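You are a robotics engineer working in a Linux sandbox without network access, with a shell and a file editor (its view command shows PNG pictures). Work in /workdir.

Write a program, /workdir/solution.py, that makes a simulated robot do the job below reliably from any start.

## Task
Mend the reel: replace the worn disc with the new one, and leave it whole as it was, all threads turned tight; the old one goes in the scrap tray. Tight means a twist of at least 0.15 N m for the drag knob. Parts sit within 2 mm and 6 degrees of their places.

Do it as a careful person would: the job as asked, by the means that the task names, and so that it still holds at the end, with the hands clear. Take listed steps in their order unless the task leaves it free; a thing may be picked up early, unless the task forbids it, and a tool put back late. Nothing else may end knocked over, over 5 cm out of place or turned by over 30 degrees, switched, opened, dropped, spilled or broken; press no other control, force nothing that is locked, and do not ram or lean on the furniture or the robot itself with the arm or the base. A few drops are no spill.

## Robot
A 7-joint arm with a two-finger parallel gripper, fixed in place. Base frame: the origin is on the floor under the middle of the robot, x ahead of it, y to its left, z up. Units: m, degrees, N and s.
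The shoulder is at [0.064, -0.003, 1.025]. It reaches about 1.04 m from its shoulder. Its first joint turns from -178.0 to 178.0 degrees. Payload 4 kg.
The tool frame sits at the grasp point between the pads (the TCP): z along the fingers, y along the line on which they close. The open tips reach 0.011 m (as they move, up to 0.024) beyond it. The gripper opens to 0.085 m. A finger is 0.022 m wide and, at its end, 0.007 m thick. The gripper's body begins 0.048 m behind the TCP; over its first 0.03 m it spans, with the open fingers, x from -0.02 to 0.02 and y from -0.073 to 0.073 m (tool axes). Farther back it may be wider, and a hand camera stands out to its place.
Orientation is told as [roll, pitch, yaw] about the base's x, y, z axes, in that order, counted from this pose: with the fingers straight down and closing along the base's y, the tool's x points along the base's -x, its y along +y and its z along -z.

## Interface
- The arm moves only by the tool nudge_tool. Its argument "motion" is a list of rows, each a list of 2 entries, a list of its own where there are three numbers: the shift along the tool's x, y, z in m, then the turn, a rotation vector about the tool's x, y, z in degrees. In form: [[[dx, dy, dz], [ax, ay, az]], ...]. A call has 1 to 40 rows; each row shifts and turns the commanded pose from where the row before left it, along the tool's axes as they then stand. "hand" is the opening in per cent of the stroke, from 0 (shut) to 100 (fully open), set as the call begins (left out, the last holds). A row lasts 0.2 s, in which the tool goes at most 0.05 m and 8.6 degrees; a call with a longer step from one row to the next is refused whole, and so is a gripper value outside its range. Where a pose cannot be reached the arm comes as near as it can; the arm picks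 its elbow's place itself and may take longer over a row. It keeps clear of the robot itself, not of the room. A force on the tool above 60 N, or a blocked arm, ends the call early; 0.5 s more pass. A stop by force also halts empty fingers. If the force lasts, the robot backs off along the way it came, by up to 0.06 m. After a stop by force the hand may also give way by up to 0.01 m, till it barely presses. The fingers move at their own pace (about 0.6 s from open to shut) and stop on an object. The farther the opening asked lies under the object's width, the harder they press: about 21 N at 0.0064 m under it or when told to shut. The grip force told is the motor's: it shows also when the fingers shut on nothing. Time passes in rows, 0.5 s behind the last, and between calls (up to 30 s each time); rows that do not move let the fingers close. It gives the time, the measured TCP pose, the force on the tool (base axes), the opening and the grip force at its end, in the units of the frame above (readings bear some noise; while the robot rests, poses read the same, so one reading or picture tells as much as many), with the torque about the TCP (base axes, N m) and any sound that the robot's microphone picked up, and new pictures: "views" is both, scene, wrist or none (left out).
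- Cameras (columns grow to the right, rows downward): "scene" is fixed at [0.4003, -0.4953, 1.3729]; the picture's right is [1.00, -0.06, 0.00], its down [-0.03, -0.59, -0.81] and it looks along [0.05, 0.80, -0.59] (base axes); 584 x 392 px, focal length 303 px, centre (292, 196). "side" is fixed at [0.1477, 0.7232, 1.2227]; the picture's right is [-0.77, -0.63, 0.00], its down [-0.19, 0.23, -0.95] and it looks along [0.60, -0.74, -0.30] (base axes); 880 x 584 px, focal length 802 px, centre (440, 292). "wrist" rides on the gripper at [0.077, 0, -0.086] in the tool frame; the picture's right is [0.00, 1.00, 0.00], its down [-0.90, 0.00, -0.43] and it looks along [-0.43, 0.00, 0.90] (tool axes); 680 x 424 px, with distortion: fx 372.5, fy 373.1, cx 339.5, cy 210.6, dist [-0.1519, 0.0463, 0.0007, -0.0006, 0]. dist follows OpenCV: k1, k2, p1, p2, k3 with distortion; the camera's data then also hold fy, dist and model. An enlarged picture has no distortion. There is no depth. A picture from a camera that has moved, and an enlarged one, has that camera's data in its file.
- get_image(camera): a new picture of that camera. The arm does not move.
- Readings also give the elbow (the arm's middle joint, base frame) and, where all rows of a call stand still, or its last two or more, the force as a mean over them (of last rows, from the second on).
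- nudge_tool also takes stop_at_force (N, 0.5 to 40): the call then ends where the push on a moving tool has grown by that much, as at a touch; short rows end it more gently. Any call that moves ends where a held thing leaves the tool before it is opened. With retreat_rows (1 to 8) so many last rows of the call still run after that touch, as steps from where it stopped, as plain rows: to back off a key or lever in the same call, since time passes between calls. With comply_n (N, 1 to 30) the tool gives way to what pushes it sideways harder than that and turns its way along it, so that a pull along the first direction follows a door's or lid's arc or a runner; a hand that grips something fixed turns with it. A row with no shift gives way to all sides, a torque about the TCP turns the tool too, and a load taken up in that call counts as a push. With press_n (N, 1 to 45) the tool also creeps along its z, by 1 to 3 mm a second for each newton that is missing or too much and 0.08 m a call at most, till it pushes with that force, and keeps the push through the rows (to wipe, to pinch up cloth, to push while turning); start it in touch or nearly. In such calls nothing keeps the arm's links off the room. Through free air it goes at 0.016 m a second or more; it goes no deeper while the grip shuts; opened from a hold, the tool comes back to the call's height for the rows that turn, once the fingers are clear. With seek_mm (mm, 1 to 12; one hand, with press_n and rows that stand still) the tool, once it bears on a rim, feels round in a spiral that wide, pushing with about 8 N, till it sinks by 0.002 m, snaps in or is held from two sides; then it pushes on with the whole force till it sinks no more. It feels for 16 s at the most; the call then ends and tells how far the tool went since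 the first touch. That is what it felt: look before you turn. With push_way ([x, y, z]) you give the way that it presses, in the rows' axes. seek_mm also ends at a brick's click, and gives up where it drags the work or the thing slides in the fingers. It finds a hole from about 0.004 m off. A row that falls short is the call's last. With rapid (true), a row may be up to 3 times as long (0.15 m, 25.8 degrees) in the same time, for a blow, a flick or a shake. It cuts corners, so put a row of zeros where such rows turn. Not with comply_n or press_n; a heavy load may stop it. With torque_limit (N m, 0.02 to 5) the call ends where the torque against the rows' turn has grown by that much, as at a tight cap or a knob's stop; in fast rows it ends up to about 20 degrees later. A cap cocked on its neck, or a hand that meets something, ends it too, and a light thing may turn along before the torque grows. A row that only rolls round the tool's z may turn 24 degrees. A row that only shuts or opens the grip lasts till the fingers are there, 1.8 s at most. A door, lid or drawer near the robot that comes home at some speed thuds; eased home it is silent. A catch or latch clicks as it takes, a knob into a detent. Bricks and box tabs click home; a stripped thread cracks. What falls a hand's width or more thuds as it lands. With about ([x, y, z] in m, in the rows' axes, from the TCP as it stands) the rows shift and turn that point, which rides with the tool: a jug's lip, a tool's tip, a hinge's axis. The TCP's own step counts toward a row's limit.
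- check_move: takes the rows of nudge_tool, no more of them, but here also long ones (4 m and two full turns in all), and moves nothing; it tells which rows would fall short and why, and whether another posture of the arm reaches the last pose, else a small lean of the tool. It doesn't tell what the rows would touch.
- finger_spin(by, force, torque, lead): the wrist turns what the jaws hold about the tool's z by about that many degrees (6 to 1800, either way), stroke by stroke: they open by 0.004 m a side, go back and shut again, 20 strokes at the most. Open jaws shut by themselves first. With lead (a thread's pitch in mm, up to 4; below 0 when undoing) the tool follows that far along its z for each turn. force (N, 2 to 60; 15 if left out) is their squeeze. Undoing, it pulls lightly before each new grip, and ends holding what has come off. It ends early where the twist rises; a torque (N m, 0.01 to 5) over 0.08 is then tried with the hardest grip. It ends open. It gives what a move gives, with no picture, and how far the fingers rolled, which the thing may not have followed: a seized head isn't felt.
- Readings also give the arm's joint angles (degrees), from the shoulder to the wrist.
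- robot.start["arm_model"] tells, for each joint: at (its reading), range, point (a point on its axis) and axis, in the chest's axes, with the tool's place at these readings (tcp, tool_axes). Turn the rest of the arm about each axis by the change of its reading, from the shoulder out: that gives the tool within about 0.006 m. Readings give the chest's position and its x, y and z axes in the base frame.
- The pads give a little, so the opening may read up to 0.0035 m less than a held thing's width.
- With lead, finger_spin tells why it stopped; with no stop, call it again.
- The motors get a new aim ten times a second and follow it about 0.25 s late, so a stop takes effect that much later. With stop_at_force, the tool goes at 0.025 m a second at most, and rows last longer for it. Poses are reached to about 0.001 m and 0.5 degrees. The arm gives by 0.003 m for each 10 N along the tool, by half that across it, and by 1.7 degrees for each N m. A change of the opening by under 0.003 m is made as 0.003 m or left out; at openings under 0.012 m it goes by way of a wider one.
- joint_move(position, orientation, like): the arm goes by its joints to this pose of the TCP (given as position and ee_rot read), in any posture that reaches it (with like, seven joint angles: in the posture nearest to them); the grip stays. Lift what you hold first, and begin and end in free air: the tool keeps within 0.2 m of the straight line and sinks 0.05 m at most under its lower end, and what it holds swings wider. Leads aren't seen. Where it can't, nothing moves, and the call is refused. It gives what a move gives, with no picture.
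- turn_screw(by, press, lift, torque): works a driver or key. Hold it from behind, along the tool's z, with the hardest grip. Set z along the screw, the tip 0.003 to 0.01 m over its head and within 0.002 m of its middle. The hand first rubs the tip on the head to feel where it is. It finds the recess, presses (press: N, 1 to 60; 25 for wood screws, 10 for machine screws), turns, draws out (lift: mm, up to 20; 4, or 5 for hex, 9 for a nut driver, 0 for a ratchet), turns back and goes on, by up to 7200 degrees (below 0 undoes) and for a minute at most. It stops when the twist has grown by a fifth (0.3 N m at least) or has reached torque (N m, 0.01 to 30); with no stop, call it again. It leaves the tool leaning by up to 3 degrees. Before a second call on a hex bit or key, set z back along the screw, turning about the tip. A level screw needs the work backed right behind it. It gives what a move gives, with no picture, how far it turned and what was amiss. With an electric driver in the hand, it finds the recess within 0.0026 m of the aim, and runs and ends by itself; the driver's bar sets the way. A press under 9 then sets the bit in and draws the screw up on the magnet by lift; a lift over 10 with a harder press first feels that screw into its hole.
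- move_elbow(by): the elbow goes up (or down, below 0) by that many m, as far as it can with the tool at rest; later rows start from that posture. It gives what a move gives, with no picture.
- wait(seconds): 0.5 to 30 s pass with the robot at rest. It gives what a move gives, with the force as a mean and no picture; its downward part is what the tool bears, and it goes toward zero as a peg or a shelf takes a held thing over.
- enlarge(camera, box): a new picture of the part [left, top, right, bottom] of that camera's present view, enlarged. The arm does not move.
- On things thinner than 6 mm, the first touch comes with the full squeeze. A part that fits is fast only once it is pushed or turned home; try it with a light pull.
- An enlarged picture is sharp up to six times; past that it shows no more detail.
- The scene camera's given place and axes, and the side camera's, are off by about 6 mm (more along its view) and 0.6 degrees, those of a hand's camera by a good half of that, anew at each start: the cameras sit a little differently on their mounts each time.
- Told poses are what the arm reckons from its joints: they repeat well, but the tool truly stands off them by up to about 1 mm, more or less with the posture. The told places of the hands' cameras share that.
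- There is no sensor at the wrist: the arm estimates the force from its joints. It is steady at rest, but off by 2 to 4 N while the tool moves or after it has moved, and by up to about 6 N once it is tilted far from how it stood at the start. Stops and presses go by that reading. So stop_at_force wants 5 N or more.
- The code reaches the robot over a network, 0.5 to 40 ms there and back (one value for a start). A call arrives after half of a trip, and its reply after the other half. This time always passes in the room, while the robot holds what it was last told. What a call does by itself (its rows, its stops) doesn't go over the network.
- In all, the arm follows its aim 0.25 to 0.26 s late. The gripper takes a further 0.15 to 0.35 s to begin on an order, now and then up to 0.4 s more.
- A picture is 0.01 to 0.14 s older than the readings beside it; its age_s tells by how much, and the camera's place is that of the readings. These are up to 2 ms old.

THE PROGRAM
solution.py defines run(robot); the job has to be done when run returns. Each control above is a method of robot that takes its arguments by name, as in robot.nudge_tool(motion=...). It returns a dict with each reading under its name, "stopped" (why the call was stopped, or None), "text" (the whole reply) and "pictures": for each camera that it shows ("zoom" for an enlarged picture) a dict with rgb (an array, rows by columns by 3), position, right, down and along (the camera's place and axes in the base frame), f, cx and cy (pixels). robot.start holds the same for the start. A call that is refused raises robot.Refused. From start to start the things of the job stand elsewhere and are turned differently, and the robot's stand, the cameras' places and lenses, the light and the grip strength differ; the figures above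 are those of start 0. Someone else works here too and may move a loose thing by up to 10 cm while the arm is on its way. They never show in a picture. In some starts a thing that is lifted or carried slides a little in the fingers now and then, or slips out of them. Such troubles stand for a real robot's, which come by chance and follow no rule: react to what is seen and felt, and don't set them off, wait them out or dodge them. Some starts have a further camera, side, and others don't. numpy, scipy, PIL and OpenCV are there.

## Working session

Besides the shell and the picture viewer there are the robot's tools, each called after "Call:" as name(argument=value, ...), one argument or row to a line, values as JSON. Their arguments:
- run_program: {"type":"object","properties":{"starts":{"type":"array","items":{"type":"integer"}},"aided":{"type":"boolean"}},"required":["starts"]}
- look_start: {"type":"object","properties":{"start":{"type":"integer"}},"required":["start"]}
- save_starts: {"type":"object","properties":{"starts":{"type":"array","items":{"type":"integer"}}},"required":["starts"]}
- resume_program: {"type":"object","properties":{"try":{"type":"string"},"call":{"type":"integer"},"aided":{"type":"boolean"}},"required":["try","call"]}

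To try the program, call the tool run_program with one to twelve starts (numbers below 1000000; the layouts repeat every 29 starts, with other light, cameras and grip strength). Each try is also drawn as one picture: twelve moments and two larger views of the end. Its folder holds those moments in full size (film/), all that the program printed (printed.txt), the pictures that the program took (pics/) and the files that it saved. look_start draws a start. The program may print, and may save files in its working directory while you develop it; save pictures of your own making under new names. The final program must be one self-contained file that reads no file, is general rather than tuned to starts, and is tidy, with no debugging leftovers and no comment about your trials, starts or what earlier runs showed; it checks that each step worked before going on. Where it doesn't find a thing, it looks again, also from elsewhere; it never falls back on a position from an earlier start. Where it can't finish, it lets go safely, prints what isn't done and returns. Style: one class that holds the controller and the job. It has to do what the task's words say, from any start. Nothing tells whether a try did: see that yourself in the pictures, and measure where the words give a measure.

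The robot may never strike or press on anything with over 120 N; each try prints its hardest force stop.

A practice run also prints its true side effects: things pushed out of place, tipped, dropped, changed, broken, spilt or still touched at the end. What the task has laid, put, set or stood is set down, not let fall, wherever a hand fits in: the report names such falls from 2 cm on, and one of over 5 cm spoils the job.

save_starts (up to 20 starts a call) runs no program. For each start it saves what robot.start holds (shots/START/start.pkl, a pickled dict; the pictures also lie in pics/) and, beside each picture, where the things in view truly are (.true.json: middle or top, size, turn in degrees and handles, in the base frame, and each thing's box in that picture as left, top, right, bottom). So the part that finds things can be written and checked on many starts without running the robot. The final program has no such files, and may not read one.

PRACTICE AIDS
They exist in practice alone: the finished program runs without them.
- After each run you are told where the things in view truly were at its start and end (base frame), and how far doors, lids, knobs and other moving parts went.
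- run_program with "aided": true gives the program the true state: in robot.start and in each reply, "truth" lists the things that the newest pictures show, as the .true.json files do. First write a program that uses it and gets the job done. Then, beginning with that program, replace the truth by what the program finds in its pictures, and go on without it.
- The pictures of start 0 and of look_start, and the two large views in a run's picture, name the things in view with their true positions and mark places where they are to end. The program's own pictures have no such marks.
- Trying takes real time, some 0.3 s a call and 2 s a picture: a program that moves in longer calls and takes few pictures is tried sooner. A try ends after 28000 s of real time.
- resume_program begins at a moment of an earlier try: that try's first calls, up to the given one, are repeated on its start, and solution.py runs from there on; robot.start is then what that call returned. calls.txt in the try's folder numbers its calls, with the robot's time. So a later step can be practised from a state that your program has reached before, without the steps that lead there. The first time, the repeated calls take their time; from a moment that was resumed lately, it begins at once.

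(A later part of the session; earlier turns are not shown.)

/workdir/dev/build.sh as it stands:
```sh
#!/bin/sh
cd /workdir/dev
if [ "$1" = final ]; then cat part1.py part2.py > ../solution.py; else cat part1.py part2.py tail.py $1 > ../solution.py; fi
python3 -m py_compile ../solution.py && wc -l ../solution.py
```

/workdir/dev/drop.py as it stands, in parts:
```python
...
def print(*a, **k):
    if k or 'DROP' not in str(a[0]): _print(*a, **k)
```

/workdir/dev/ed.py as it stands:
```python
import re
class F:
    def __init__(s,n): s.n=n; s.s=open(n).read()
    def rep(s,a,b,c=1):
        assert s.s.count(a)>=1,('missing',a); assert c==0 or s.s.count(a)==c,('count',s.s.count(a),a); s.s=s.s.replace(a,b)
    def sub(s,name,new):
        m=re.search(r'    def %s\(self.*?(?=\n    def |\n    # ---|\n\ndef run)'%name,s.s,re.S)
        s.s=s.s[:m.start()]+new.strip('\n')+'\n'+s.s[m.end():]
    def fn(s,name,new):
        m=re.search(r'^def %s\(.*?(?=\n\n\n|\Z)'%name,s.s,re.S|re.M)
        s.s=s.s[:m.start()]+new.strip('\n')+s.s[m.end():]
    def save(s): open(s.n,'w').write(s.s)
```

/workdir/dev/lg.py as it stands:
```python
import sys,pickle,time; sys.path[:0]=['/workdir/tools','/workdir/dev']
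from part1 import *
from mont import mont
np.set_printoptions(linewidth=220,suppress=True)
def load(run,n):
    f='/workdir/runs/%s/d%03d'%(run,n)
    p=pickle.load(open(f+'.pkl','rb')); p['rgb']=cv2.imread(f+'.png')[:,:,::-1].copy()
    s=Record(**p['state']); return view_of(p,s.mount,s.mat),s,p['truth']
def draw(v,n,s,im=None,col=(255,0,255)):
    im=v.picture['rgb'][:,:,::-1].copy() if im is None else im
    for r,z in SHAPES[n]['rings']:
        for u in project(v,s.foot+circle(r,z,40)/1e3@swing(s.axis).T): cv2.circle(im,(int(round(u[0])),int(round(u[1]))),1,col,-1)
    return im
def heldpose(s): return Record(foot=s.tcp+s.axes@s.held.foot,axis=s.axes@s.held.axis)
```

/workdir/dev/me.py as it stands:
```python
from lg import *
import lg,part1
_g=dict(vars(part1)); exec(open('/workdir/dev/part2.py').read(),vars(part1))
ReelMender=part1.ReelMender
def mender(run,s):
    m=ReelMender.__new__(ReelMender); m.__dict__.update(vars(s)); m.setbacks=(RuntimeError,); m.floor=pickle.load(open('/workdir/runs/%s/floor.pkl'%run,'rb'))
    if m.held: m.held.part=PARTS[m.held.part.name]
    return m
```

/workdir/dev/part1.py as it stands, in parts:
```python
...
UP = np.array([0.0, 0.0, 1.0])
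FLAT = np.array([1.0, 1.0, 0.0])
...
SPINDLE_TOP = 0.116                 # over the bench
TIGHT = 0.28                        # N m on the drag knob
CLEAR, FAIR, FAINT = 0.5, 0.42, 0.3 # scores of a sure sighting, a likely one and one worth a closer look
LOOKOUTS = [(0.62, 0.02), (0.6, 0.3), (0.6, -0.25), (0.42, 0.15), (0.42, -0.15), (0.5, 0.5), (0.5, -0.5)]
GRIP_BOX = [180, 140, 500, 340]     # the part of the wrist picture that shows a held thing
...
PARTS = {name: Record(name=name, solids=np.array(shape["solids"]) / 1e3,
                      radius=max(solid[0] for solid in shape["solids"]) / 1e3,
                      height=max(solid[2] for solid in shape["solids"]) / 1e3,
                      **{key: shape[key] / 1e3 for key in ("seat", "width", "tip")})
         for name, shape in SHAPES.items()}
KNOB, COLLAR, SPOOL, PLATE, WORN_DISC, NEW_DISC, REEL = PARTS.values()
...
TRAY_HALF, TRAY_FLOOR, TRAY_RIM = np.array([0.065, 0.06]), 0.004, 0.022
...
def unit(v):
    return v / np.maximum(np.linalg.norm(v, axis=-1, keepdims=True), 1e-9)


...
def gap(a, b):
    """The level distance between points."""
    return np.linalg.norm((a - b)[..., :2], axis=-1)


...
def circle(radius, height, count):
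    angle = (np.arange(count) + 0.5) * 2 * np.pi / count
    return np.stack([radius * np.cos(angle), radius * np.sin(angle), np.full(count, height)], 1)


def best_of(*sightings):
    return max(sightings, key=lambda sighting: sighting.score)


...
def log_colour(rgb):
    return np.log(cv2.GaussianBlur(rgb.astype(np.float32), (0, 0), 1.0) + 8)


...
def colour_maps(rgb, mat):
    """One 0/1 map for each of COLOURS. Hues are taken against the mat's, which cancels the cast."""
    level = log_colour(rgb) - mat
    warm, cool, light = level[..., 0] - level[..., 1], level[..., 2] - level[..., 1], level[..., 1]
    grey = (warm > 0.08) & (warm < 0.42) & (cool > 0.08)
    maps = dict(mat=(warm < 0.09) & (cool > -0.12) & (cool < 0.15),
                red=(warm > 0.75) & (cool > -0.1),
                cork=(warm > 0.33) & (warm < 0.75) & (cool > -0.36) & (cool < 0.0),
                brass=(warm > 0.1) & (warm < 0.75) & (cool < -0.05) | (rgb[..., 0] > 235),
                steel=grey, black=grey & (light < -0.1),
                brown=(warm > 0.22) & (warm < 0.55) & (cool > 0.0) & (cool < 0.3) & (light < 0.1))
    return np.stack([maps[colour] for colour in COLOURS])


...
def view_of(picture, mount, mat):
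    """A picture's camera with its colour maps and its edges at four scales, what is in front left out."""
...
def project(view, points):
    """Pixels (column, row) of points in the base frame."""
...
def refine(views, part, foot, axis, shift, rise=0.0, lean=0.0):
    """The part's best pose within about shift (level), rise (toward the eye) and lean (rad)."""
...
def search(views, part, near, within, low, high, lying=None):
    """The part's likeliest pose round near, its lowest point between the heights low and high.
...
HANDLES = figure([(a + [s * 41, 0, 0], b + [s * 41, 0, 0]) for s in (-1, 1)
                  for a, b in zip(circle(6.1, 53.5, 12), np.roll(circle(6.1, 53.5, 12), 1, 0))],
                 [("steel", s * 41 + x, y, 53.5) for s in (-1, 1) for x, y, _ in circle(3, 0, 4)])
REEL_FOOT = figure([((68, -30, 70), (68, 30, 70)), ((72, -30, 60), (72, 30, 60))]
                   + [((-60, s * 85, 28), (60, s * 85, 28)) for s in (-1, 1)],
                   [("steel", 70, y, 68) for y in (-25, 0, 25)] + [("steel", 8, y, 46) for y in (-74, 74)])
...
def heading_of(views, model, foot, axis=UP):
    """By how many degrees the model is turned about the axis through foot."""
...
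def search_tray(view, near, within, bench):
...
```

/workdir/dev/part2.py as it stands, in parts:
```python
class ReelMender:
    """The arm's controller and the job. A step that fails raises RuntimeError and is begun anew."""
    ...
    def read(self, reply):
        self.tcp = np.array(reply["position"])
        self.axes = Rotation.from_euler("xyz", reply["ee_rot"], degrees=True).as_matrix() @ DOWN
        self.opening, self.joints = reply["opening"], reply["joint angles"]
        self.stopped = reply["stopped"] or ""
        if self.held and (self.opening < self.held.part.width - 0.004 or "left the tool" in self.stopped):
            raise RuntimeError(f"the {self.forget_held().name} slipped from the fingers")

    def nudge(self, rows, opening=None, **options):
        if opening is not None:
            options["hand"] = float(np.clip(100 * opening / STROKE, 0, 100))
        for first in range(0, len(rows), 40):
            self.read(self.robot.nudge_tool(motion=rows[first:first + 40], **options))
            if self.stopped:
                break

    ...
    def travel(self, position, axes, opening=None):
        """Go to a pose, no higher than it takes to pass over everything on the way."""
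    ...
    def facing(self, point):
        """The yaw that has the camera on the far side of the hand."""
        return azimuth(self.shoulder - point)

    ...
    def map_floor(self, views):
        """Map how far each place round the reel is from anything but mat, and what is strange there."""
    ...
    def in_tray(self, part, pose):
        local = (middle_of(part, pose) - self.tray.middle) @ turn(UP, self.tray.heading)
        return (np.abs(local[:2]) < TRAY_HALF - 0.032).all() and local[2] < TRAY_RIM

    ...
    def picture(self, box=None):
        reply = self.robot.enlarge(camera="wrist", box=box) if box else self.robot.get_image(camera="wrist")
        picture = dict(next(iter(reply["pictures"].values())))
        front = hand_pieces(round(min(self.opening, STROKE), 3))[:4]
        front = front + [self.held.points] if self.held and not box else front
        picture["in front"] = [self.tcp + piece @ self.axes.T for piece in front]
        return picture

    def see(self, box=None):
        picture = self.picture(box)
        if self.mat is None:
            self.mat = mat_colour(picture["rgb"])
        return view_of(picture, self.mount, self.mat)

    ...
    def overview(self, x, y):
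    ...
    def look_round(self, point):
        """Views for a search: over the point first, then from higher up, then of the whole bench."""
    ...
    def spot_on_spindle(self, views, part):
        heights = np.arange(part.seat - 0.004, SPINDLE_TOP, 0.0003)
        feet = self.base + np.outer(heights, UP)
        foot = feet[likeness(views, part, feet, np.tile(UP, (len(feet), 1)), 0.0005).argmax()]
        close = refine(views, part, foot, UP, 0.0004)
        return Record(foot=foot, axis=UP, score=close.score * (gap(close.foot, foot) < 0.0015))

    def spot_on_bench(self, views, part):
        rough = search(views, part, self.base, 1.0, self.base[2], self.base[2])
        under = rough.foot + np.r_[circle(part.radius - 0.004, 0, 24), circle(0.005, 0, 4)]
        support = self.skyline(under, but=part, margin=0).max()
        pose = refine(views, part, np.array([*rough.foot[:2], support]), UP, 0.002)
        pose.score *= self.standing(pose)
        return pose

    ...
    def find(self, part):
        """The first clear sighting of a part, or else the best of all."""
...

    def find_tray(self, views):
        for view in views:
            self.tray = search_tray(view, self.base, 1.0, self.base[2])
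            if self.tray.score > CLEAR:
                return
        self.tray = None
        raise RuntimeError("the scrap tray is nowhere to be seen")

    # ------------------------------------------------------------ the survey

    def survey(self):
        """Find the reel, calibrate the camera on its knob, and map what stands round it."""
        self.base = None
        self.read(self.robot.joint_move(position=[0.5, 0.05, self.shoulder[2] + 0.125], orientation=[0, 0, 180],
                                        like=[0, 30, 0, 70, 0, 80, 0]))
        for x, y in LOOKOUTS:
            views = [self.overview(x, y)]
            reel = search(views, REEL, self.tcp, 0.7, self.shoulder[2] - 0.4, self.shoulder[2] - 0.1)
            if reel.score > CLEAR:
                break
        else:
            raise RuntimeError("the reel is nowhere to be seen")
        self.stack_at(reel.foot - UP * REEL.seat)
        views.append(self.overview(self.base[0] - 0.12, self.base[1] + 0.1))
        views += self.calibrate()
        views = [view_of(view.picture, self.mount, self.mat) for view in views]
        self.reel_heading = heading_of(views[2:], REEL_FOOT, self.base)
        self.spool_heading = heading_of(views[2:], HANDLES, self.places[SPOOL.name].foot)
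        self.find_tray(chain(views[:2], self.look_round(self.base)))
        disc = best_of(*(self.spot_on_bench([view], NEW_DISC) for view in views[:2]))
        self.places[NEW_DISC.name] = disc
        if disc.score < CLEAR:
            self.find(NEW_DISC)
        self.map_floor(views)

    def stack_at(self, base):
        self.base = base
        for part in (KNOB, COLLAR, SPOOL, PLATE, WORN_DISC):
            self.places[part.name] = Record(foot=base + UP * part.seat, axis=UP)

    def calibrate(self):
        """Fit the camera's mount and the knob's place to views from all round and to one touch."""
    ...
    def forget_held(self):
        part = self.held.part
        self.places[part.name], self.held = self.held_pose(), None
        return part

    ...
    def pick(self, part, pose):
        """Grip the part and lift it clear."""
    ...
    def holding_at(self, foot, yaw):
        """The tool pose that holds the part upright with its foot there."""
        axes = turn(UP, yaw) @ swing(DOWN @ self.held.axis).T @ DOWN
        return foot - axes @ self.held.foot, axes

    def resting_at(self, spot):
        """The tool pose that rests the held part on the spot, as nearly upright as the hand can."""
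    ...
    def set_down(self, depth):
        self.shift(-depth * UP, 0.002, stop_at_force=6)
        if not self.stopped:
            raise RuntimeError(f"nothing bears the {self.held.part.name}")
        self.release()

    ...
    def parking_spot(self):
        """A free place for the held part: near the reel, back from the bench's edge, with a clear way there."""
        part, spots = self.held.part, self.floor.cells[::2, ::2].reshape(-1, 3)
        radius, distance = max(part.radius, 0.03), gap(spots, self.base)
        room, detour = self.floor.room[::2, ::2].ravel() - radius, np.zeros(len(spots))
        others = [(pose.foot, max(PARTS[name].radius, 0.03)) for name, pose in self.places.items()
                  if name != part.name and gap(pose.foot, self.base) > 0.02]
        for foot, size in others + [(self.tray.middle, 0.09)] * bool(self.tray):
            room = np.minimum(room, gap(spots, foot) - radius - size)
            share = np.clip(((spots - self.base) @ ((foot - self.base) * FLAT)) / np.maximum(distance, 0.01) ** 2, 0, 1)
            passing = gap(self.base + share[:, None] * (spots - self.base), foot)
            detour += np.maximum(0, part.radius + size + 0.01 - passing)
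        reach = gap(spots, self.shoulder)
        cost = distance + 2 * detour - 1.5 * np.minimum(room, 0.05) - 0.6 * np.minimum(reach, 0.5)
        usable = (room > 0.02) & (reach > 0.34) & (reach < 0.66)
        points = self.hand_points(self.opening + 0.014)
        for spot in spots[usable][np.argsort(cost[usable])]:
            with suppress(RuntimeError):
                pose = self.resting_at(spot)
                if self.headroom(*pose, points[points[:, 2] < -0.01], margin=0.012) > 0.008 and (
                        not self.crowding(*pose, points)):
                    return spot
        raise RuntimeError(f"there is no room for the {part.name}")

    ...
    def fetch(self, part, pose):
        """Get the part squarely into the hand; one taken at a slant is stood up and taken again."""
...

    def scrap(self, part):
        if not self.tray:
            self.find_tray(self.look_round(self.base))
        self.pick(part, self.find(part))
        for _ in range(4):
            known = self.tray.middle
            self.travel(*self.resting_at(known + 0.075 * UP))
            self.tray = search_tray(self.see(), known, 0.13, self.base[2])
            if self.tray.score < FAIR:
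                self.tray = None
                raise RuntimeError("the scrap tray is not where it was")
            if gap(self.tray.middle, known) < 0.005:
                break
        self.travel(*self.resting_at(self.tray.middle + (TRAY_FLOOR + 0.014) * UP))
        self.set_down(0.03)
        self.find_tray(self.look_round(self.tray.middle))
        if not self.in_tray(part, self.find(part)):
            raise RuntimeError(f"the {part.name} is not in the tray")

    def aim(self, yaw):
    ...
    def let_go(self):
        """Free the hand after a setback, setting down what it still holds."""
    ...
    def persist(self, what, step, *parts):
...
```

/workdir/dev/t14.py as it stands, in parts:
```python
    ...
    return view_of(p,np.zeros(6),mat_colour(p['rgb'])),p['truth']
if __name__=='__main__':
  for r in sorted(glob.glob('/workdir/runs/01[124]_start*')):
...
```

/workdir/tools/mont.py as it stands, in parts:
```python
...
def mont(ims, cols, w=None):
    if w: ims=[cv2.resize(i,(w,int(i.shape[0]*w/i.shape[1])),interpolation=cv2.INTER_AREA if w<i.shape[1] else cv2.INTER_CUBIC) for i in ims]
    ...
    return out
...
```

```bash
cd /workdir/dev; python3 - <<'E'
from ed import F
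f=F('part1.py')
f.rep('''CLEAR, FAIR, FAINT = 0.5, 0.42, 0.3 # scores of a sure sighting, a likely one and one worth a closer look
''','''SURE = 0.65                         # the score it takes to believe a sighting from afar
CLEAR, FAIR, FAINT = 0.5, 0.42, 0.3  # scores of a clear close sighting, a likely one and one worth a second look
''')
f.rep('''    maps = dict(mat=''','''    glare = (rgb[..., 0] > 235) | (light > 0.45) & (warm > 0.1)
    maps = dict(mat=''')
f.rep("(cool < -0.05) | (rgb[..., 0] > 235),","(cool < -0.05) | glare,")
f.save()
f=F('part2.py')
f.sub('find_tray','''
    def find_tray(self, views):
        for view in views:
            tray = search_tray(view, self.base, 1.0, self.base[2])
            if tray.score > SURE:
                self.tray = tray
                return
        raise RuntimeError("the scrap tray is nowhere to be seen")
''')
f.sub('survey','''
    def survey(self):
        """Find the reel, calibrate the camera on its knob, and map what stands round it."""
        self.base, far = None, []
        self.read(self.robot.joint_move(position=[0.5, 0.05, self.shoulder[2] + 0.125], orientation=[0, 0, 180],
                                        like=[0, 30, 0, 70, 0, 80, 0]))
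        for x, y in LOOKOUTS:
            far.append(self.overview(x, y))
            reel = search(far[-1:], REEL, self.tcp, 0.7, self.shoulder[2] - 0.4, self.shoulder[2] - 0.1)
            if reel.score > SURE:
                break
        else:
            raise RuntimeError("the reel is nowhere to be seen")
        self.stack_at(reel.foot - UP * REEL.seat)
        far.append(self.overview(self.base[0] - 0.12, self.base[1] + 0.1))
        close = self.calibrate()
        far, close = ([view_of(view.picture, self.mount, self.mat) for view in views] for views in (far, close))
        self.reel_heading = heading_of(close, REEL_FOOT, self.base)
        self.spool_heading = heading_of(close, HANDLES, self.places[SPOOL.name].foot)
        self.find_tray(chain(far, self.look_round(self.base)))
        self.places[NEW_DISC.name] = best_of(*(self.spot_on_bench([view], NEW_DISC) for view in far))
        if self.places[NEW_DISC.name].score < SURE:
            self.find(NEW_DISC)
        self.map_floor(far + close)
''')
f.sub('scrap','''
    def scrap(self, part):
        self.find_tray(self.look_round(self.tray.middle))
        self.pick(part, self.find(part))
        for _ in range(4):
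            known = self.tray.middle
            self.travel(*self.resting_at(known + 0.075 * UP))
            tray = search_tray(self.see(), known, 0.13, self.base[2])
            if tray.score < FAIR:
                raise RuntimeError("the scrap tray is not where it was")
            self.tray = tray
            if gap(tray.middle, known) < 0.005:
                break
        self.travel(*self.resting_at(self.tray.middle + (TRAY_FLOOR + 0.014) * UP))
        self.set_down(0.03)
        self.find_tray(self.look_round(self.tray.middle))
        if not self.in_tray(part, self.find(part)):
            raise RuntimeError(f"the {part.name} is not in the tray")
''')
f.rep("others + [(self.tray.middle, 0.09)] * bool(self.tray):","others + [(self.tray.middle, 0.09)]:")
f.save()
E
./build.sh; cat > t16.py <<'E'
from me import *
import glob,collections,re
# scores of the true upright parts in every logged find picture, with the present colour classes
res=collections.defaultdict(list)
for r in sorted(glob.glob('/workdir/runs/01[14]_start*'))[int(sys.argv[1])::2]:
    run=r.split('/')[-1]; L=open(r+'/log.txt').read().split('\n')
    for i,l in enumerate(L):
        m=re.search(r'= find foot\[(.*?)\] tilt(\S+) s(\S+)',l)
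        if m and 'pic d' in L[i-3]:
            name=re.search(r'find (.*)',L[i-5]); 
            if not name: continue
            part=PARTS[name.group(1).strip()]; v,s,t=load(run,int(L[i-3].split('pic d')[1])); me=mender(run,s)
            foot=np.array(eval(m.group(1)))/1e3; on=gap(foot,s.base)<.005
            p=me.spot_on_spindle([v],part) if on else refine([v],part,foot,UP,0.001)
            res[part.name,on].append(round(p.score,2))
            if p.score<0.56: print(run,part.name,on,p.score,m.group(3),L[i-3][-4:])
for k in sorted(res): print(k,len(res[k]),sorted(res[k])[:8])
E
python3 t16.py 0 & python3 t16.py 1; wait
```

```text
1216 ../solution.py
011_start19 worn disc True 0.0 0.64 d017
011_start19 line spool True 0.5264182572157993 0.55 d037
011_start25 line spool True 0.5456108185666448 0.59 d034
('drag collar', np.False_) 25 [0.87, 0.92, 0.93, 0.93, 0.94, 0.94, 0.94, 0.94]
('drag collar', np.True_) 24 [np.float64(0.65), np.float64(0.66), np.float64(0.67), np.float64(0.67), np.float64(0.68), np.float64(0.68), np.float64(0.68), np.float64(0.68)]
('drag knob', np.False_) 23 [0.91, 0.91, 0.91, 0.92, 0.92, 0.92, 0.92, 0.92]
('drag knob', np.True_) 24 [np.float64(0.86), np.float64(0.87), np.float64(0.87), np.float64(0.87), np.float64(0.87), np.float64(0.88), np.float64(0.88), np.float64(0.88)]
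('line spool', np.False_) 24 [0.72, 0.72, 0.74, 0.74, 0.75, 0.75, 0.75, 0.75]
('line spool', np.True_) 23 [np.float64(0.53), np.float64(0.55), np.float64(0.58), np.float64(0.59), np.float64(0.59), np.float64(0.59), np.float64(0.6), np.float64(0.6)]
('new disc', np.False_) 13 [0.88, 0.94, 0.95, 0.95, 0.95, 0.96, 0.96, 0.96]
('new disc', np.True_) 12 [np.float64(0.73), np.float64(0.74), np.float64(0.74), np.float64(0.75), np.float64(0.76), np.float64(0.76), np.float64(0.76), np.float64(0.77)]
('ratchet plate', np.False_) 24 [0.77, 0.77, 0.77, 0.78, 0.78, 0.78, 0.79, 0.79]
('ratchet plate', np.True_) 24 [np.float64(0.57), np.float64(0.59), np.float64(0.59), np.float64(0.61), np.float64(0.61), np.float64(0.62), np.float64(0.63), np.float64(0.63)]
('worn disc', np.False_) 12 [0.99, 0.99, 1.0, 1.0, 1.01, 1.02, 1.02, 1.02]
('worn disc', np.True_) 12 [np.float64(0.0), np.float64(0.64), np.float64(0.65), np.float64(0.65), np.float64(0.65), np.float64(0.66), np.float64(0.66), np.float64(0.66)]
011_start22 drag collar False 0.5022844326686186 0.51 d012
011_start22 drag collar False 0.5065445154020651 0.59 d033
011_start26 line spool True 0.5322468696839852 0.57 d013
011_start26 line spool True 0.540635040069986 0.56 d032
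('drag collar', np.False_) 24 [0.5, 0.51, 0.81, 0.82, 0.9, 0.93, 0.93, 0.93]
('drag collar', np.True_) 23 [np.float64(0.66), np.float64(0.67), np.float64(0.67), np.float64(0.67), np.float64(0.68), np.float64(0.68), np.float64(0.68), np.float64(0.68)]
('drag knob', np.False_) 22 [0.92, 0.92, 0.92, 0.93, 0.93, 0.93, 0.93, 0.93]
('drag knob', np.True_) 23 [np.float64(0.85), np.float64(0.86), np.float64(0.88), np.float64(0.88), np.float64(0.88), np.float64(0.89), np.float64(0.89), np.float64(0.89)]
('line spool', np.False_) 23 [0.73, 0.74, 0.75, 0.76, 0.76, 0.76, 0.76, 0.77]
('line spool', np.True_) 23 [np.float64(0.53), np.float64(0.54), np.float64(0.56), np.float64(0.57), np.float64(0.57), np.float64(0.58), np.float64(0.59), np.float64(0.59)]
('new disc', np.False_) 13 [0.78, 0.94, 0.94, 0.94, 0.94, 0.95, 0.96, 0.96]
('new disc', np.True_) 11 [np.float64(0.71), np.float64(0.72), np.float64(0.73), np.float64(0.74), np.float64(0.74), np.float64(0.76), np.float64(0.76), np.float64(0.77)]
('ratchet plate', np.False_) 24 [0.77, 0.77, 0.78, 0.78, 0.78, 0.78, 0.79, 0.79]
('ratchet plate', np.True_) 25 [np.float64(0.58), np.float64(0.61), np.float64(0.61), np.float64(0.61), np.float64(0.62), np.float64(0.62), np.float64(0.62), np.float64(0.63)]
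('worn disc', np.False_) 17 [0.87, 0.87, 0.87, 0.92, 0.92, 0.93, 1.0, 1.0]
('worn disc', np.True_) 12 [np.float64(0.61), np.float64(0.62), np.float64(0.64), np.float64(0.65), np.float64(0.65), np.float64(0.65), np.float64(0.66), np.float64(0.66)]
```

```bash
cd /workdir/dev; cat > t17.py <<'E'
from me import *
import glob,re
ims=[]
for r in sorted(glob.glob('/workdir/runs/01[14]_start*')):
    run=r.split('/')[-1]; L=open(r+'/log.txt').read().split('\n'); out=[]
    for i,l in enumerate(L):
        m=re.search(r'= find foot\[(.*?)\] tilt(\S+) s(\S+)',l)
        if m and 'pic d' in L[i-3] and 'find drag collar' in L[i-5]:
            v,s,t=load(run,int(L[i-3].split('pic d')[1])); foot=np.array(eval(m.group(1)))/1e3
            u=project(v,foot+circle(.009,.012,24)); lv=(log_colour(v.picture['rgb'])-s.mat)[np.rint(u[:,1]).astype(int),np.rint(u[:,0]).astype(int)]
            out.append('w%.2f c%.2f l%.2f'%(np.percentile(lv[:,0]-lv[:,1],20),np.percentile(lv[:,2]-lv[:,1],20),np.median(lv[:,1])))
            if run[-2:]=='22': ims.append(cv2.getRectSubPix(v.picture['rgb'][:,:,::-1].copy(),(160,160),tuple(map(float,project(v,foot)))))
    print(run,out)
cv2.imwrite('/workdir/view/a.png',cv2.resize(np.hstack(ims),None,fx=2,fy=2))
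E
python3 t17.py
```

```text
011_start15 ['w1.39 c0.07 l-0.58', 'w1.16 c0.07 l-0.27', 'w1.18 c0.07 l-0.29', 'w1.39 c0.08 l-0.59']
011_start16 ['w1.32 c0.08 l-0.42', 'w1.00 c0.08 l-0.15', 'w1.01 c0.08 l-0.16', 'w1.34 c0.08 l-0.47']
011_start17 ['w1.39 c0.07 l-0.65', 'w0.95 c0.06 l-0.20', 'w0.93 c0.06 l-0.19', 'w1.40 c0.07 l-0.65']
011_start18 ['w1.34 c0.07 l-0.59', 'w1.06 c0.07 l-0.31', 'w1.03 c0.07 l-0.22', 'w1.30 c0.07 l-0.53']
011_start19 ['w1.29 c0.10 l-0.62', 'w0.86 c0.10 l-0.21', 'w0.95 c0.10 l-0.30', 'w1.18 c0.10 l-0.53']
011_start20 ['w1.16 c0.04 l-0.80', 'w0.65 c0.07 l-0.21', 'w0.70 c0.07 l-0.28', 'w0.80 c0.06 l-0.32', 'w1.19 c0.05 l-0.76']
011_start21 ['w1.25 c0.10 l-0.58', 'w0.92 c0.08 l-0.25', 'w0.91 c0.09 l-0.23', 'w1.24 c0.09 l-0.53']
011_start22 ['w1.22 c0.07 l-0.59', 'w0.60 c0.12 l0.08', 'w0.60 c0.12 l0.07', 'w1.16 c0.08 l-0.57']
011_start23 ['w1.35 c0.09 l-0.67', 'w1.00 c0.08 l-0.21', 'w1.06 c0.08 l-0.26', 'w1.37 c0.09 l-0.57']
011_start24 ['w1.34 c0.10 l-0.58', 'w0.85 c0.09 l-0.08', 'w0.88 c0.09 l-0.13', 'w1.32 c0.10 l-0.54']
011_start25 ['w1.32 c0.10 l-0.71', 'w0.97 c0.09 l-0.31', 'w0.92 c0.10 l-0.25', 'w1.32 c0.10 l-0.71']
011_start26 ['w1.41 c0.10 l-0.72', 'w1.20 c0.09 l-0.41', 'w1.34 c0.09 l-0.56', 'w1.43 c0.10 l-0.67']
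014_start40 ['w1.26 c0.08 l-0.53', 'w0.79 c0.08 l-0.02', 'w0.84 c0.08 l-0.07', 'w1.21 c0.08 l-0.49']
014_start41 ['w1.23 c0.07 l-0.71', 'w0.72 c0.08 l-0.22', 'w0.69 c0.08 l-0.17', 'w1.23 c0.07 l-0.74']
014_start42 ['w1.33 c0.10 l-0.53', 'w0.99 c0.09 l-0.21', 'w0.88 c0.09 l-0.09', 'w1.35 c0.10 l-0.53']
014_start43 ['w1.32 c0.11 l-0.57', 'w1.22 c0.10 l-0.38', 'w1.21 c0.10 l-0.39', 'w1.34 c0.11 l-0.56']
014_start44 ['w1.47 c0.12 l-0.75', 'w1.08 c0.11 l-0.30', 'w1.07 c0.11 l-0.34', 'w1.51 c0.13 l-0.74']
014_start45 ['w1.37 c0.09 l-0.51', 'w0.82 c0.09 l-0.04', 'w0.82 c0.09 l-0.04', 'w1.39 c0.08 l-0.60']
014_start46 ['w1.36 c0.08 l-0.63', 'w0.72 c0.10 l0.09', 'w0.74 c0.10 l0.04', 'w1.36 c0.09 l-0.66']
014_start47 ['w1.37 c0.08 l-0.62', 'w1.00 c0.08 l-0.10']
014_start48 ['w1.33 c0.12 l-0.64', 'w0.94 c0.11 l-0.28', 'w0.93 c0.11 l-0.17', 'w1.35 c0.12 l-0.59']
014_start49 ['w1.44 c0.06 l-0.70', 'w1.16 c0.05 l-0.25', 'w1.08 c0.05 l-0.10', 'w1.43 c0.06 l-0.67']
014_start50 ['w1.36 c0.08 l-0.67', 'w1.14 c0.07 l-0.35', 'w1.10 c0.08 l-0.34', 'w1.53 c0.09 l-1.09', 'w1.38 c0.09 l-0.70']
014_start51 ['w1.38 c0.10 l-0.65', 'w0.85 c0.10 l-0.17', 'w0.87 c0.10 l-0.14', 'w1.38 c0.10 l-0.72']
```

View /workdir/view/a.png

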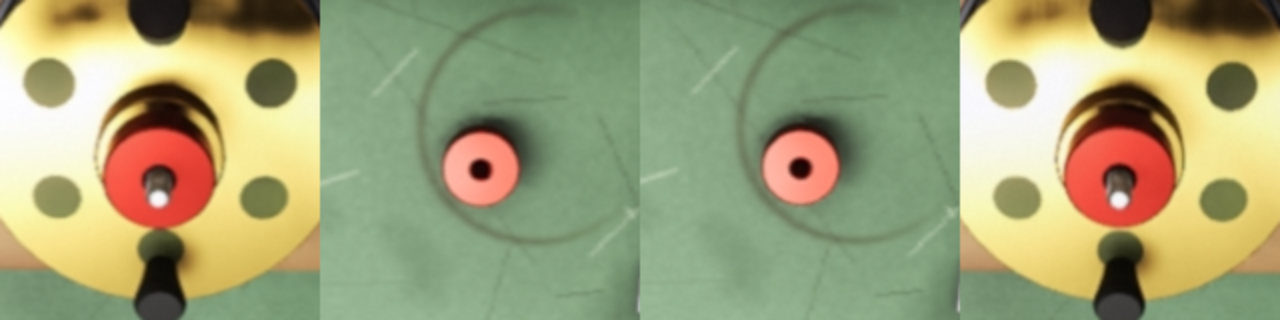

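```bash
cd /workdir/dev; python3 - <<'E'
from ed import F
f=F('part1.py')
f.rep("red=(warm > 0.75) & (cool > -0.1),","red=(warm > 0.75) & (cool > -0.1) | (warm > 0.45) & (cool > 0.02) & (light > -0.3),")
f.save()
f=F('part2.py')
f.rep("(gap(close.foot, foot) < 0.0015)","(gap(close.foot, foot) < 0.0025)")
f.save()
E
cd ..; python3 - <<'E'
import re,glob
for f in sorted(glob.glob('runs/01[0-4]*/log.txt')):
    L=open(f).read().split('\n'); base=[l for l in L if '= base' in l]
    for i,l in enumerate(L):
        if 'left the tool' in l:
            prev=[x for x in L[:i] if re.search(r'#\d+ \[',x)][-1]
            nxt=[x for x in L[i:] if '= find' in x][:1]
            print(f[5:16],base[0].split('base')[1][:22],'from',prev.split('#')[1][:28],'stop',l.split('#')[1][:28],re.search(r'row \d+',l).group(0),L[i+1].split('!!')[1][:50],'\n      ->',nxt[0].split('TRUE')[-1] if nxt else '')
E
```

```text
010_start14  [609.9, 199.5, 729.9] from 43 [610.2, 199.3, 879.2] [0, stop 44 [560.0, 369.7, 769.6] [0, row 10  park RuntimeError('the drag collar slipped from t 
      ->  [0.567, 0.348, 0.736] z[0.73, 0.742] tilt0 yaw-106.0
010_start14  [609.9, 199.5, 729.9] from 190 [566.3, 347.2, 766.3] [0 stop 191 [580.8, 296.5, 837.4] [0 row 4  aim RuntimeError('the drag collar slipped from th 
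      ->  [0.569, 0.338, 0.736] z[0.73, 0.742] tilt0 yaw-108.0
011_start19  [659.9, 150.3, 729.8] from 102 [506.8, -69.3, 772.0] [0 stop 103 [553.0, -3.0, 775.1] [0, row 6  aim RuntimeError('the new disc slipped from the f 
      ->  [0.533, -0.031, 0.739] z[0.73, 0.747] tilt0 yaw-153.0
011_start21  [709.9, 200.1, 729.5] from 102 [697.0, 25.4, 771.2] [0, stop 103 [703.8, 127.0, 844.9] [0 row 7  aim RuntimeError('the new disc slipped from the f 
      ->  [0.702, 0.086, 0.754] z[0.73, 0.778] tilt29 yaw0.0
013_start1/  [610.2, 199.4, 729.6] from 160 [460.3, 228.2, 754.8] [0 stop 161 [460.7, 229.4, 767.0] [0 row 3  pick RuntimeError('the drag collar slipped from t 
      ->  [0.461, 0.229, 0.736] z[0.73, 0.742] tilt0 yaw-77.0Traceback (most recent call last):
  File "<stdin>", line 8, in <module>
IndexError: list index out of range
```

```bash
cd /workdir; cat > dev/slips.py <<'E'
import re,glob,sys
for f in sorted(glob.glob('/workdir/runs/%s*/log.txt'%sys.argv[1])):
    L=open(f).read().split('\n'); base=[l for l in L if '= base' in l]
    for i,l in enumerate(L):
        if '!!' in l and 'slipped' in l and 'slipped' not in L[i-1]:
            P=[x for x in L[:i] if re.search(r'#\d+ \[',x)][-2:]
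            nxt=[x for x in L[i:] if '= find' in x][:1]
            print(f[14:25],base[0].split('base')[1][:15],*[re.search(r'\[.*?\]',x).group(0) for x in P],re.findall(r'row \d+',P[1]),l.split('!!')[1].replace("RuntimeError('the",'')[:22],'->',nxt[0].split('TRUE')[-1][:50] if nxt else '')
E
python3 dev/slips.py '01[234]'
```

```text
013_start0/  [710.7, 148.2, [527.9, 199.7, 755.7] [528.6, 199.8, 767.4] []  pick  drag knob slipp ->  [0.523, 0.219, 0.739] z[0.73, 0.748] tilt180 yaw-
013_start1/  [610.2, 199.4, [460.3, 228.2, 754.8] [460.7, 229.4, 767.0] ['row 3']  pick  drag collar sli ->  [0.461, 0.229, 0.736] z[0.73, 0.742] tilt0 yaw-77
013_start3/  [560.2, 149.7, [560.6, 68.0, 794.8] [563.2, 63.4, 836.8] ['row 3']  park  drag knob slipp ->  [0.178, 0.347, 0.009] z[0.0, 0.018] tilt180 yaw-1
013_start3/  [560.2, 149.7, [565.9, 76.1, 789.8] [570.7, 79.8, 842.1] ['row 3']  park  drag knob slipp -> 
013_start4/  [709.6, 99.3,  [710.2, 22.7, 789.3] [714.3, 30.1, 825.4] ['row 6']  park  drag knob slipp ->  [0.259, 0.107, 0.009] z[0.0, 0.018] tilt180 yaw66
013_start4/  [709.6, 99.3,  [710.2, 22.7, 790.5] [699.3, 36.2, 828.2] ['row 6']  park  drag knob slipp ->  [0.259, 0.107, 0.009] z[0.0, 0.018] tilt180 yaw66
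013_start4/  [709.6, 99.3,  [710.3, 22.3, 788.9] [709.1, 22.0, 798.4] ['row 6']  park  drag knob slipp -> 
014_start47  [611.6, 101.1, [612.3, 101.2, 896.9] [472.3, 10.8, 773.4] ['row 9']  park  worn disc slipp ->  [0.498, 0.029, 0.739] z[0.73, 0.747] tilt0 yaw-95
014_start49  [610.2, 100.2, [609.7, 100.4, 882.5] [663.5, -145.0, 835.5] ['row 15']  scrap  worn disc slip ->  [0.656, -0.115, 0.739] z[0.73, 0.747] tilt0 yaw-1
```

```bash
cd /workdir/dev; cat > toss.py <<'E'

# ======================= development only: deliberate drops, then recovery =======================
import os
_rng = np.random.default_rng(int.from_bytes(os.urandom(4), 'little'))
TOSS = {'line spool': 2, 'ratchet plate': 2, 'worn disc': 2}
def _toss(self, part):
    self.fetch(part, self.find(part))
    spot = self.places[part.name].foot; d = unit((spot - self.base) * FLAT)
    goal = self.base + d * _rng.uniform(0.005, 0.075) + UP * (SPINDLE_TOP + 0.008)
    self.travel(*self.holding_at(goal, self.facing(self.base)))
    w = self.forget_held().width
    self.nudge([[((d * 0.025 - UP * 0.004) @ self.axes).tolist(), [0, 0, 0]]] * 3, w + 0.006)
def _try(self, step, part, n=2):
    for _ in range(n):
        try: step(part); return True
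        except self.setbacks as e: print('  sb', str(e)[:60]); self.let_go()
def _mend(self):
    self.persist('survey', self.survey)
    for part in (KNOB, COLLAR, SPOOL, PLATE, WORN_DISC):
        if not _try(self, self.take_off, part, 3): print('FAILED plain', part.name); return
        for k in range(TOSS.get(part.name, 0)):
            if not _try(self, lambda p: _toss(self, p), part): print('FAILED toss'); break
            self.log('TOSSED', part.name)
            ok = _try(self, self.take_off, part)
            print('ok' if ok else 'FAILED', part.name, self.report(part.name)[:90])
            if not ok: break
ReelMender.mend = _mend
E
./build.sh toss.py
```

```text
1243 ../solution.py
```

Call:
run_program(
  starts=[8,9,10,11,12,13,14,15],
  aided=true,
)

```text
start 8: the program ran to its end; ended at 611 s after 218 calls; force stops 0; side effects: none; picture: runs/015_start8/film.png
truly, at the start (base frame, m): new disc middle [0.627, 0.022, 0.739], turned 112.0 degrees; line spool middle [0.66, 0.2, 0.804], turned -90.0 degrees; drag collar middle [0.66, 0.2, 0.828], turned -90.0 degrees; drag knob middle [0.66, 0.2, 0.843], turned -90.0 degrees; scrap tray top [0.73, -0.13, 0.734], turned -90.0 degrees
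truly, at the end (base frame, m): new disc middle [0.627, 0.022, 0.739], turned 112.0 degrees; ratchet plate middle [0.546, 0.168, 0.738], turned -19.0 degrees; line spool middle [0.415, 0.148, 0.756], turned -121.0 degrees; drag collar middle [0.611, 0.361, 0.736], turned -74.0 degrees; drag knob middle [0.5, 0.231, 0.739], turned -80.0 degrees; worn disc middle [0.53, 0.319, 0.739], turned -98.0 degrees; scrap tray top [0.73, -0.13, 0.734], turned -90.0 degrees; leaflet middle [0.939, 0.318, 0.863], turned -74.0 degrees
  sb the fingers met something on the way to the line spool
  sb the fingers met something on the way to the line spool
FAILED line spool t416 tilts [(156, 156), (0, 156), (177, 180), (0, 180)]
ok ratchet plate t453 tilts [(0, 0)]
ok ratchet plate t468 tilts [(0, 0)]
  sb the fingers missed the worn disc
ok worn disc t558 tilts [(26, 26), (0, 0)]
ok worn disc t611 tilts [(1, 0), (0, 0)]

start 9: the program ran to its end; ended at 2269 s after 744 calls; force stops 0; side effects: fr disc worn was dropped, not set down; picture: runs/015_start9/film.png
truly, at the start (base frame, m): new disc middle [0.465, -0.05, 0.739], turned 18.0 degrees; ratchet plate middle [0.56, 0.1, 0.778], turned -90.0 degrees; line spool middle [0.56, 0.1, 0.804], turned -90.0 degrees; drag collar middle [0.56, 0.1, 0.828], turned -90.0 degrees; drag knob middle [0.56, 0.1, 0.843], turned -90.0 degrees; scrap tray top [0.63, -0.23, 0.734], turned -90.0 degrees; scrap tray middle [0.63, -0.23, 0.741], turned -90.0 degrees
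truly, at the end (base frame, m): new disc middle [0.465, -0.05, 0.739], turned 18.0 degrees; ratchet plate middle [0.622, -0.07, 0.738], turned -51.0 degrees; line spool middle [0.529, -0.311, 0.78], turned 74.0 degrees; drag collar middle [0.5, 0.26, 0.736], turned -78.0 degrees; drag knob middle [0.61, 0.27, 0.739], turned 99.0 degrees; worn disc middle [0.52, 0.111, 0.784], turned -92.0 degrees; scrap tray top [0.631, -0.23, 0.734], turned -90.0 degrees
ok line spool t461 tilts [(43, 43), (23, 24), (0, 0)]
  sb the fingers met something on the way to the line spool
  sb the hand cannot get at the line spool
FAILED line spool t1597 tilts [(89, 90), (89, 90), (89, 90), (90, 90), (89, 90), (90, 90), (90, 90)]
ok ratchet plate t1636 tilts [(0, 0)]
  sb the fingers met something on the way to the ratchet plate
ok ratchet plate t1689 tilts [(168, None), (0, None), (0, 180)]
  sb the worn disc is nowhere to be seen
  sb the worn disc is nowhere to be seen
FAILED worn disc t2269 tilts []

start 10: the program ran to its end; ended at 1438 s after 437 calls; force stops 0; side effects: none; picture: runs/015_start10/film.png
truly, at the start (base frame, m): new disc middle [0.699, -0.037, 0.739], turned -177.0 degrees; line spool middle [0.66, 0.15, 0.804], turned -90.0 degrees; drag collar middle [0.66, 0.15, 0.828], turned -90.0 degrees; drag knob middle [0.66, 0.15, 0.843], turned -90.0 degrees; scrap tray top [0.73, -0.18, 0.734], turned -90.0 degrees
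truly, at the end (base frame, m): 
  sb the line spool is nowhere to be seen
  sb the line spool is nowhere to be seen
FAILED line spool t844 tilts []
  sb the fingers met something on the way to the ratchet plate
ok ratchet plate t926 tilts [(165, 180), (0, 180), (0, None)]
  sb the fingers met something on the way to the ratchet plate
  sb the fingers met something on the way to the ratchet plate
FAILED toss
  sb the worn disc is nowhere to be seen
  sb the worn disc is nowhere to be seen
FAILED worn disc t1438 tilts []

start 11: the program ran to its end; ended at 619 s after 216 calls; force stops 0; side effects: none; picture: runs/015_start11/film.png
truly, at the start (base frame, m): new disc middle [0.654, -0.108, 0.739], turned 53.0 degrees; ratchet plate middle [0.61, 0.05, 0.778], turned -90.0 degrees; line spool middle [0.61, 0.05, 0.804], turned -90.0 degrees; drag collar middle [0.61, 0.05, 0.828], turned -90.0 degrees; drag knob middle [0.61, 0.05, 0.843], turned -90.0 degrees; scrap tray top [0.68, -0.28, 0.734], turned -90.0 degrees
truly, at the end (base frame, m): new disc middle [0.654, -0.108, 0.739], turned 53.0 degrees; ratchet plate middle [0.578, -0.224, 0.738], turned 109.0 degrees; line spool middle [0.338, -0.13, 0.756], turned 59.0 degrees; drag collar middle [0.671, 0.21, 0.736], turned -77.0 degrees; drag knob middle [0.559, 0.221, 0.739], turned -78.0 degrees; worn disc middle [0.541, -0.109, 0.739], turned -180.0 degrees; scrap tray top [0.68, -0.281, 0.734], turned -90.0 degrees; scrap tray middle [0.68, -0.281, 0.741], turned -90.0 degrees; leaflet middle [0.947, 0.011, 0.863], turned -85.0 degrees
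ok line spool t329 tilts [(0, 0)]
ok line spool t387 tilts [(0, 0)]
  sb the fingers met something on the way to the ratchet plate
ok ratchet plate t506 tilts [(167, 165), (171, 169), (0, None), (0, 180)]
  sb the fingers met something on the way to the ratchet plate
  sb the fingers met something on the way to the ratchet plate
FAILED toss
ok worn disc t565 tilts [(0, 0)]
ok worn disc t619 tilts [(1, 0), (0, 0)]

start 12: the program ran to its end; ended at 1646 s after 594 calls; force stops 0; side effects: fr plate on the floor; fr disc worn was dropped, not set down; picture: runs/015_start12/film.png
truly, at the start (base frame, m): new disc middle [0.721, -0.046, 0.739], turned -135.0 degrees; line spool middle [0.66, 0.15, 0.804], turned -90.0 degrees; drag collar middle [0.66, 0.15, 0.828], turned -90.0 degrees; drag knob middle [0.66, 0.15, 0.843], turned -90.0 degrees; scrap tray top [0.73, -0.18, 0.734], turned -90.0 degrees
truly, at the end (base frame, m): new disc middle [0.721, -0.046, 0.739], turned -135.0 degrees; line spool middle [0.584, -0.084, 0.757], turned 163.0 degrees; drag collar middle [0.609, 0.32, 0.736], turned -77.0 degrees; drag knob middle [0.511, 0.2, 0.739], turned -83.0 degrees; worn disc middle [0.511, 0.116, 0.739], turned -142.0 degrees; scrap tray top [0.731, -0.181, 0.734], turned -90.0 degrees; scrap tray middle [0.731, -0.181, 0.741], turned -90.0 degrees
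ok line spool t374 tilts [(22, 23), (0, 0)]
  sb the line spool slipped from the fingers
  sb the hand cannot get at the line spool
  sb the hand cannot get at the line spool
FAILED line spool t749 tilts [(157, 156), (157, 156), (156, 156), (156, 156), (156, 156), (156, 156), (156, 
  sb the ratchet plate is nowhere to be seen
  sb the fingers missed the ratchet plate
FAILED ratchet plate t1276 tilts [(0, 180)]
  sb the hand cannot get at the worn disc
  sb the hand cannot get at the worn disc
FAILED worn disc t1646 tilts [(178, 180), (178, 180), (178, 180), (179, None), (177, 180), (178, None), (17

start 13: the program ran to its end; ended at 931 s after 340 calls; force stops 0; side effects: fr disc worn was dropped, not set down; picture: runs/015_start13/film.png
truly, at the start (base frame, m): new disc middle [0.584, -0.087, 0.739], turned -75.0 degrees; ratchet plate middle [0.66, 0.2, 0.778], turned -90.0 degrees; line spool middle [0.66, 0.2, 0.804], turned -90.0 degrees; drag collar middle [0.66, 0.2, 0.828], turned -90.0 degrees; drag knob middle [0.66, 0.2, 0.843], turned -90.0 degrees; scrap tray top [0.73, -0.13, 0.734], turned -90.0 degrees
truly, at the end (base frame, m): 
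  sb the fingers met something on the way to the line spool
ok line spool t375 tilts [(156, 156), (0, 156), (0, 156)]
  sb the fingers met something on the way to the line spool
  sb the fingers met something on the way to the line spool
FAILED toss
  sb the fingers met something on the way to the ratchet plate
ok ratchet plate t524 tilts [(165, None), (0, None), (0, 180)]
  sb the fingers met something on the way to the ratchet plate
  sb the fingers met something on the way to the ratchet plate
FAILED toss
  sb the hand cannot get at the worn disc
  sb the hand cannot get at the worn disc
FAILED worn disc t931 tilts [(176, None), (178, None), (177, None), (178, None), (178, None), (178, None),

start 14: the program ran to its end; ended at 1509 s after 470 calls; force stops 0; side effects: fr spool on the floor; fr disc worn was dropped, not set down; picture: runs/015_start14/film.png
truly, at the start (base frame, m): new disc middle [0.692, 0.077, 0.739], turned 46.0 degrees; ratchet plate middle [0.61, 0.2, 0.778], turned -90.0 degrees; line spool middle [0.61, 0.2, 0.804], turned -90.0 degrees; drag collar middle [0.61, 0.2, 0.828], turned -90.0 degrees; drag knob middle [0.61, 0.2, 0.843], turned -90.0 degrees; scrap tray top [0.51, -0.049, 0.734], turned -114.0 degrees
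truly, at the end (base frame, m): new disc middle [0.692, 0.077, 0.739], turned 46.0 degrees; ratchet plate middle [0.636, 0.017, 0.738], turned 82.0 degrees; line spool middle [0.831, -0.083, 0.027], turned -53.0 degrees; drag collar middle [0.46, 0.3, 0.736], turned -73.0 degrees; drag knob middle [0.559, 0.369, 0.739], turned 108.0 degrees; worn disc middle [0.513, 0.142, 0.757], turned -107.0 degrees; scrap tray top [0.51, -0.049, 0.734], turned -114.0 degrees
ok line spool t361 tilts [(18, 19), (0, 0)]
  sb the line spool is nowhere to be seen
  sb the line spool is nowhere to be seen
FAILED line spool t852 tilts []
  sb the fingers met something on the way to the ratchet plate
ok ratchet plate t936 tilts [(168, 180), (0, 180), (0, 180)]
  sb the fingers met something on the way to the ratchet plate
  sb the fingers met something on the way to the ratchet plate
FAILED toss
  sb the worn disc is nowhere to be seen
  sb the worn disc is nowhere to be seen
FAILED worn disc t1509 tilts []

start 15: the program ran to its end; ended at 771 s after 281 calls; force stops 0; side effects: none; picture: runs/015_start15/film.png
truly, at the start (base frame, m): new disc middle [0.668, -0.026, 0.739], turned 89.0 degrees; ratchet plate middle [0.56, 0.15, 0.778], turned -90.0 degrees; line spool middle [0.56, 0.15, 0.804], turned -90.0 degrees; drag collar middle [0.56, 0.15, 0.828], turned -90.0 degrees; drag knob middle [0.56, 0.15, 0.843], turned -90.0 degrees; scrap tray top [0.63, -0.18, 0.734], turned -90.0 degrees
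truly, at the end (base frame, m): new disc middle [0.668, -0.026, 0.739], turned 89.0 degrees; ratchet plate middle [0.551, -0.004, 0.738], turned 103.0 degrees; line spool middle [0.505, -0.485, 0.757], turned 54.0 degrees; drag collar middle [0.62, 0.31, 0.736], turned -78.0 degrees; drag knob middle [0.51, 0.32, 0.739], turned 107.0 degrees; worn disc middle [0.44, 0.26, 0.739], turned -88.0 degrees; scrap tray top [0.63, -0.18, 0.734], turned -90.0 degrees; leaflet middle [0.873, 0.179, 0.863], turned -91.0 degrees
  sb the fingers met something on the way to the line spool
ok line spool t456 tilts [(156, 156), (0, 156), (0, 180)]
  sb the fingers met something on the way to the line spool
  sb the fingers met something on the way to the line spool
FAILED toss
  sb the fingers met something on the way to the ratchet plate
ok ratchet plate t568 tilts [(165, 180), (0, 180), (0, 180)]
  sb the fingers met something on the way to the ratchet plate
  sb the fingers met something on the way to the ratchet plate
FAILED toss
ok worn disc t667 tilts [(1, 0), (0, 0)]
ok worn disc t771 tilts [(39, 40), (0, 0)]
```

```bash
cd /workdir/dev; cat > t18.py <<'E'
from me import *
import glob,re
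def tosses(pattern='015'):
    for r in sorted(glob.glob('/workdir/runs/%s_start*'%pattern),key=lambda r:int(r.split('start')[1])):
        run=r.split('/')[-1]; L=open(r+'/log.txt').read().split('\n')
        I=[i for i,l in enumerate(L) if 'TOSSED' in l]
        for i,j in zip(I,I[1:]+[len(L)]):
            seg=L[i:j]; e=[k for k,l in enumerate(seg) if re.search(r' pick | fetch ',l)]; seg=seg[:e[0]] if e else seg
            yield run,L[i].split('TOSSED ')[1].strip(),[int(l.split('pic d')[1]) for l in seg if 'pic d' in l],seg
if __name__=='__main__':
  ims=[]
  for run,name,ns,seg in tosses():
    if len(ns)<2: continue
    best=None
    for n in ns[:6]:
        v,s,t=load(run,n)
        if name in t and t[name]['centre'][2]>.7: C=np.array(t[name]['centre']); tilt=t[name]['tilt']
        else:
            m=[l for l in seg if '= examine foot' in l or '= find foot' in l]
            if not m: continue
            C=np.array(eval(re.search(r'foot(\[.*?\])',m[0]).group(1)))/1e3; tilt='?'
        u=project(v,C); d=np.linalg.norm(v.origin-C)
        if 60<u[0]<620 and 60<u[1]<360 and (best is None or d<best[0]): best=d,v,u,n,tilt
    if best is None or (best[4]!='?' and best[4]<60): continue
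    d,v,u,n,tilt=best; h=int(PARTS[name].radius*1.6/d*372); im=cv2.resize(cv2.getRectSubPix(v.picture['rgb'][:,:,::-1].copy(),(2*h,2*h),(float(u[0]),float(u[1]))),(250,250),interpolation=cv2.INTER_CUBIC)
    cv2.putText(im,'%s %s %d t%s'%(run[9:],name[:7],n,tilt),(3,14),0,.5,(0,255,255),1); ims.append(im)
  cv2.imwrite('/workdir/view/a.png',mont(ims,6))
E
python3 t18.py
```

```text
(no output)
```

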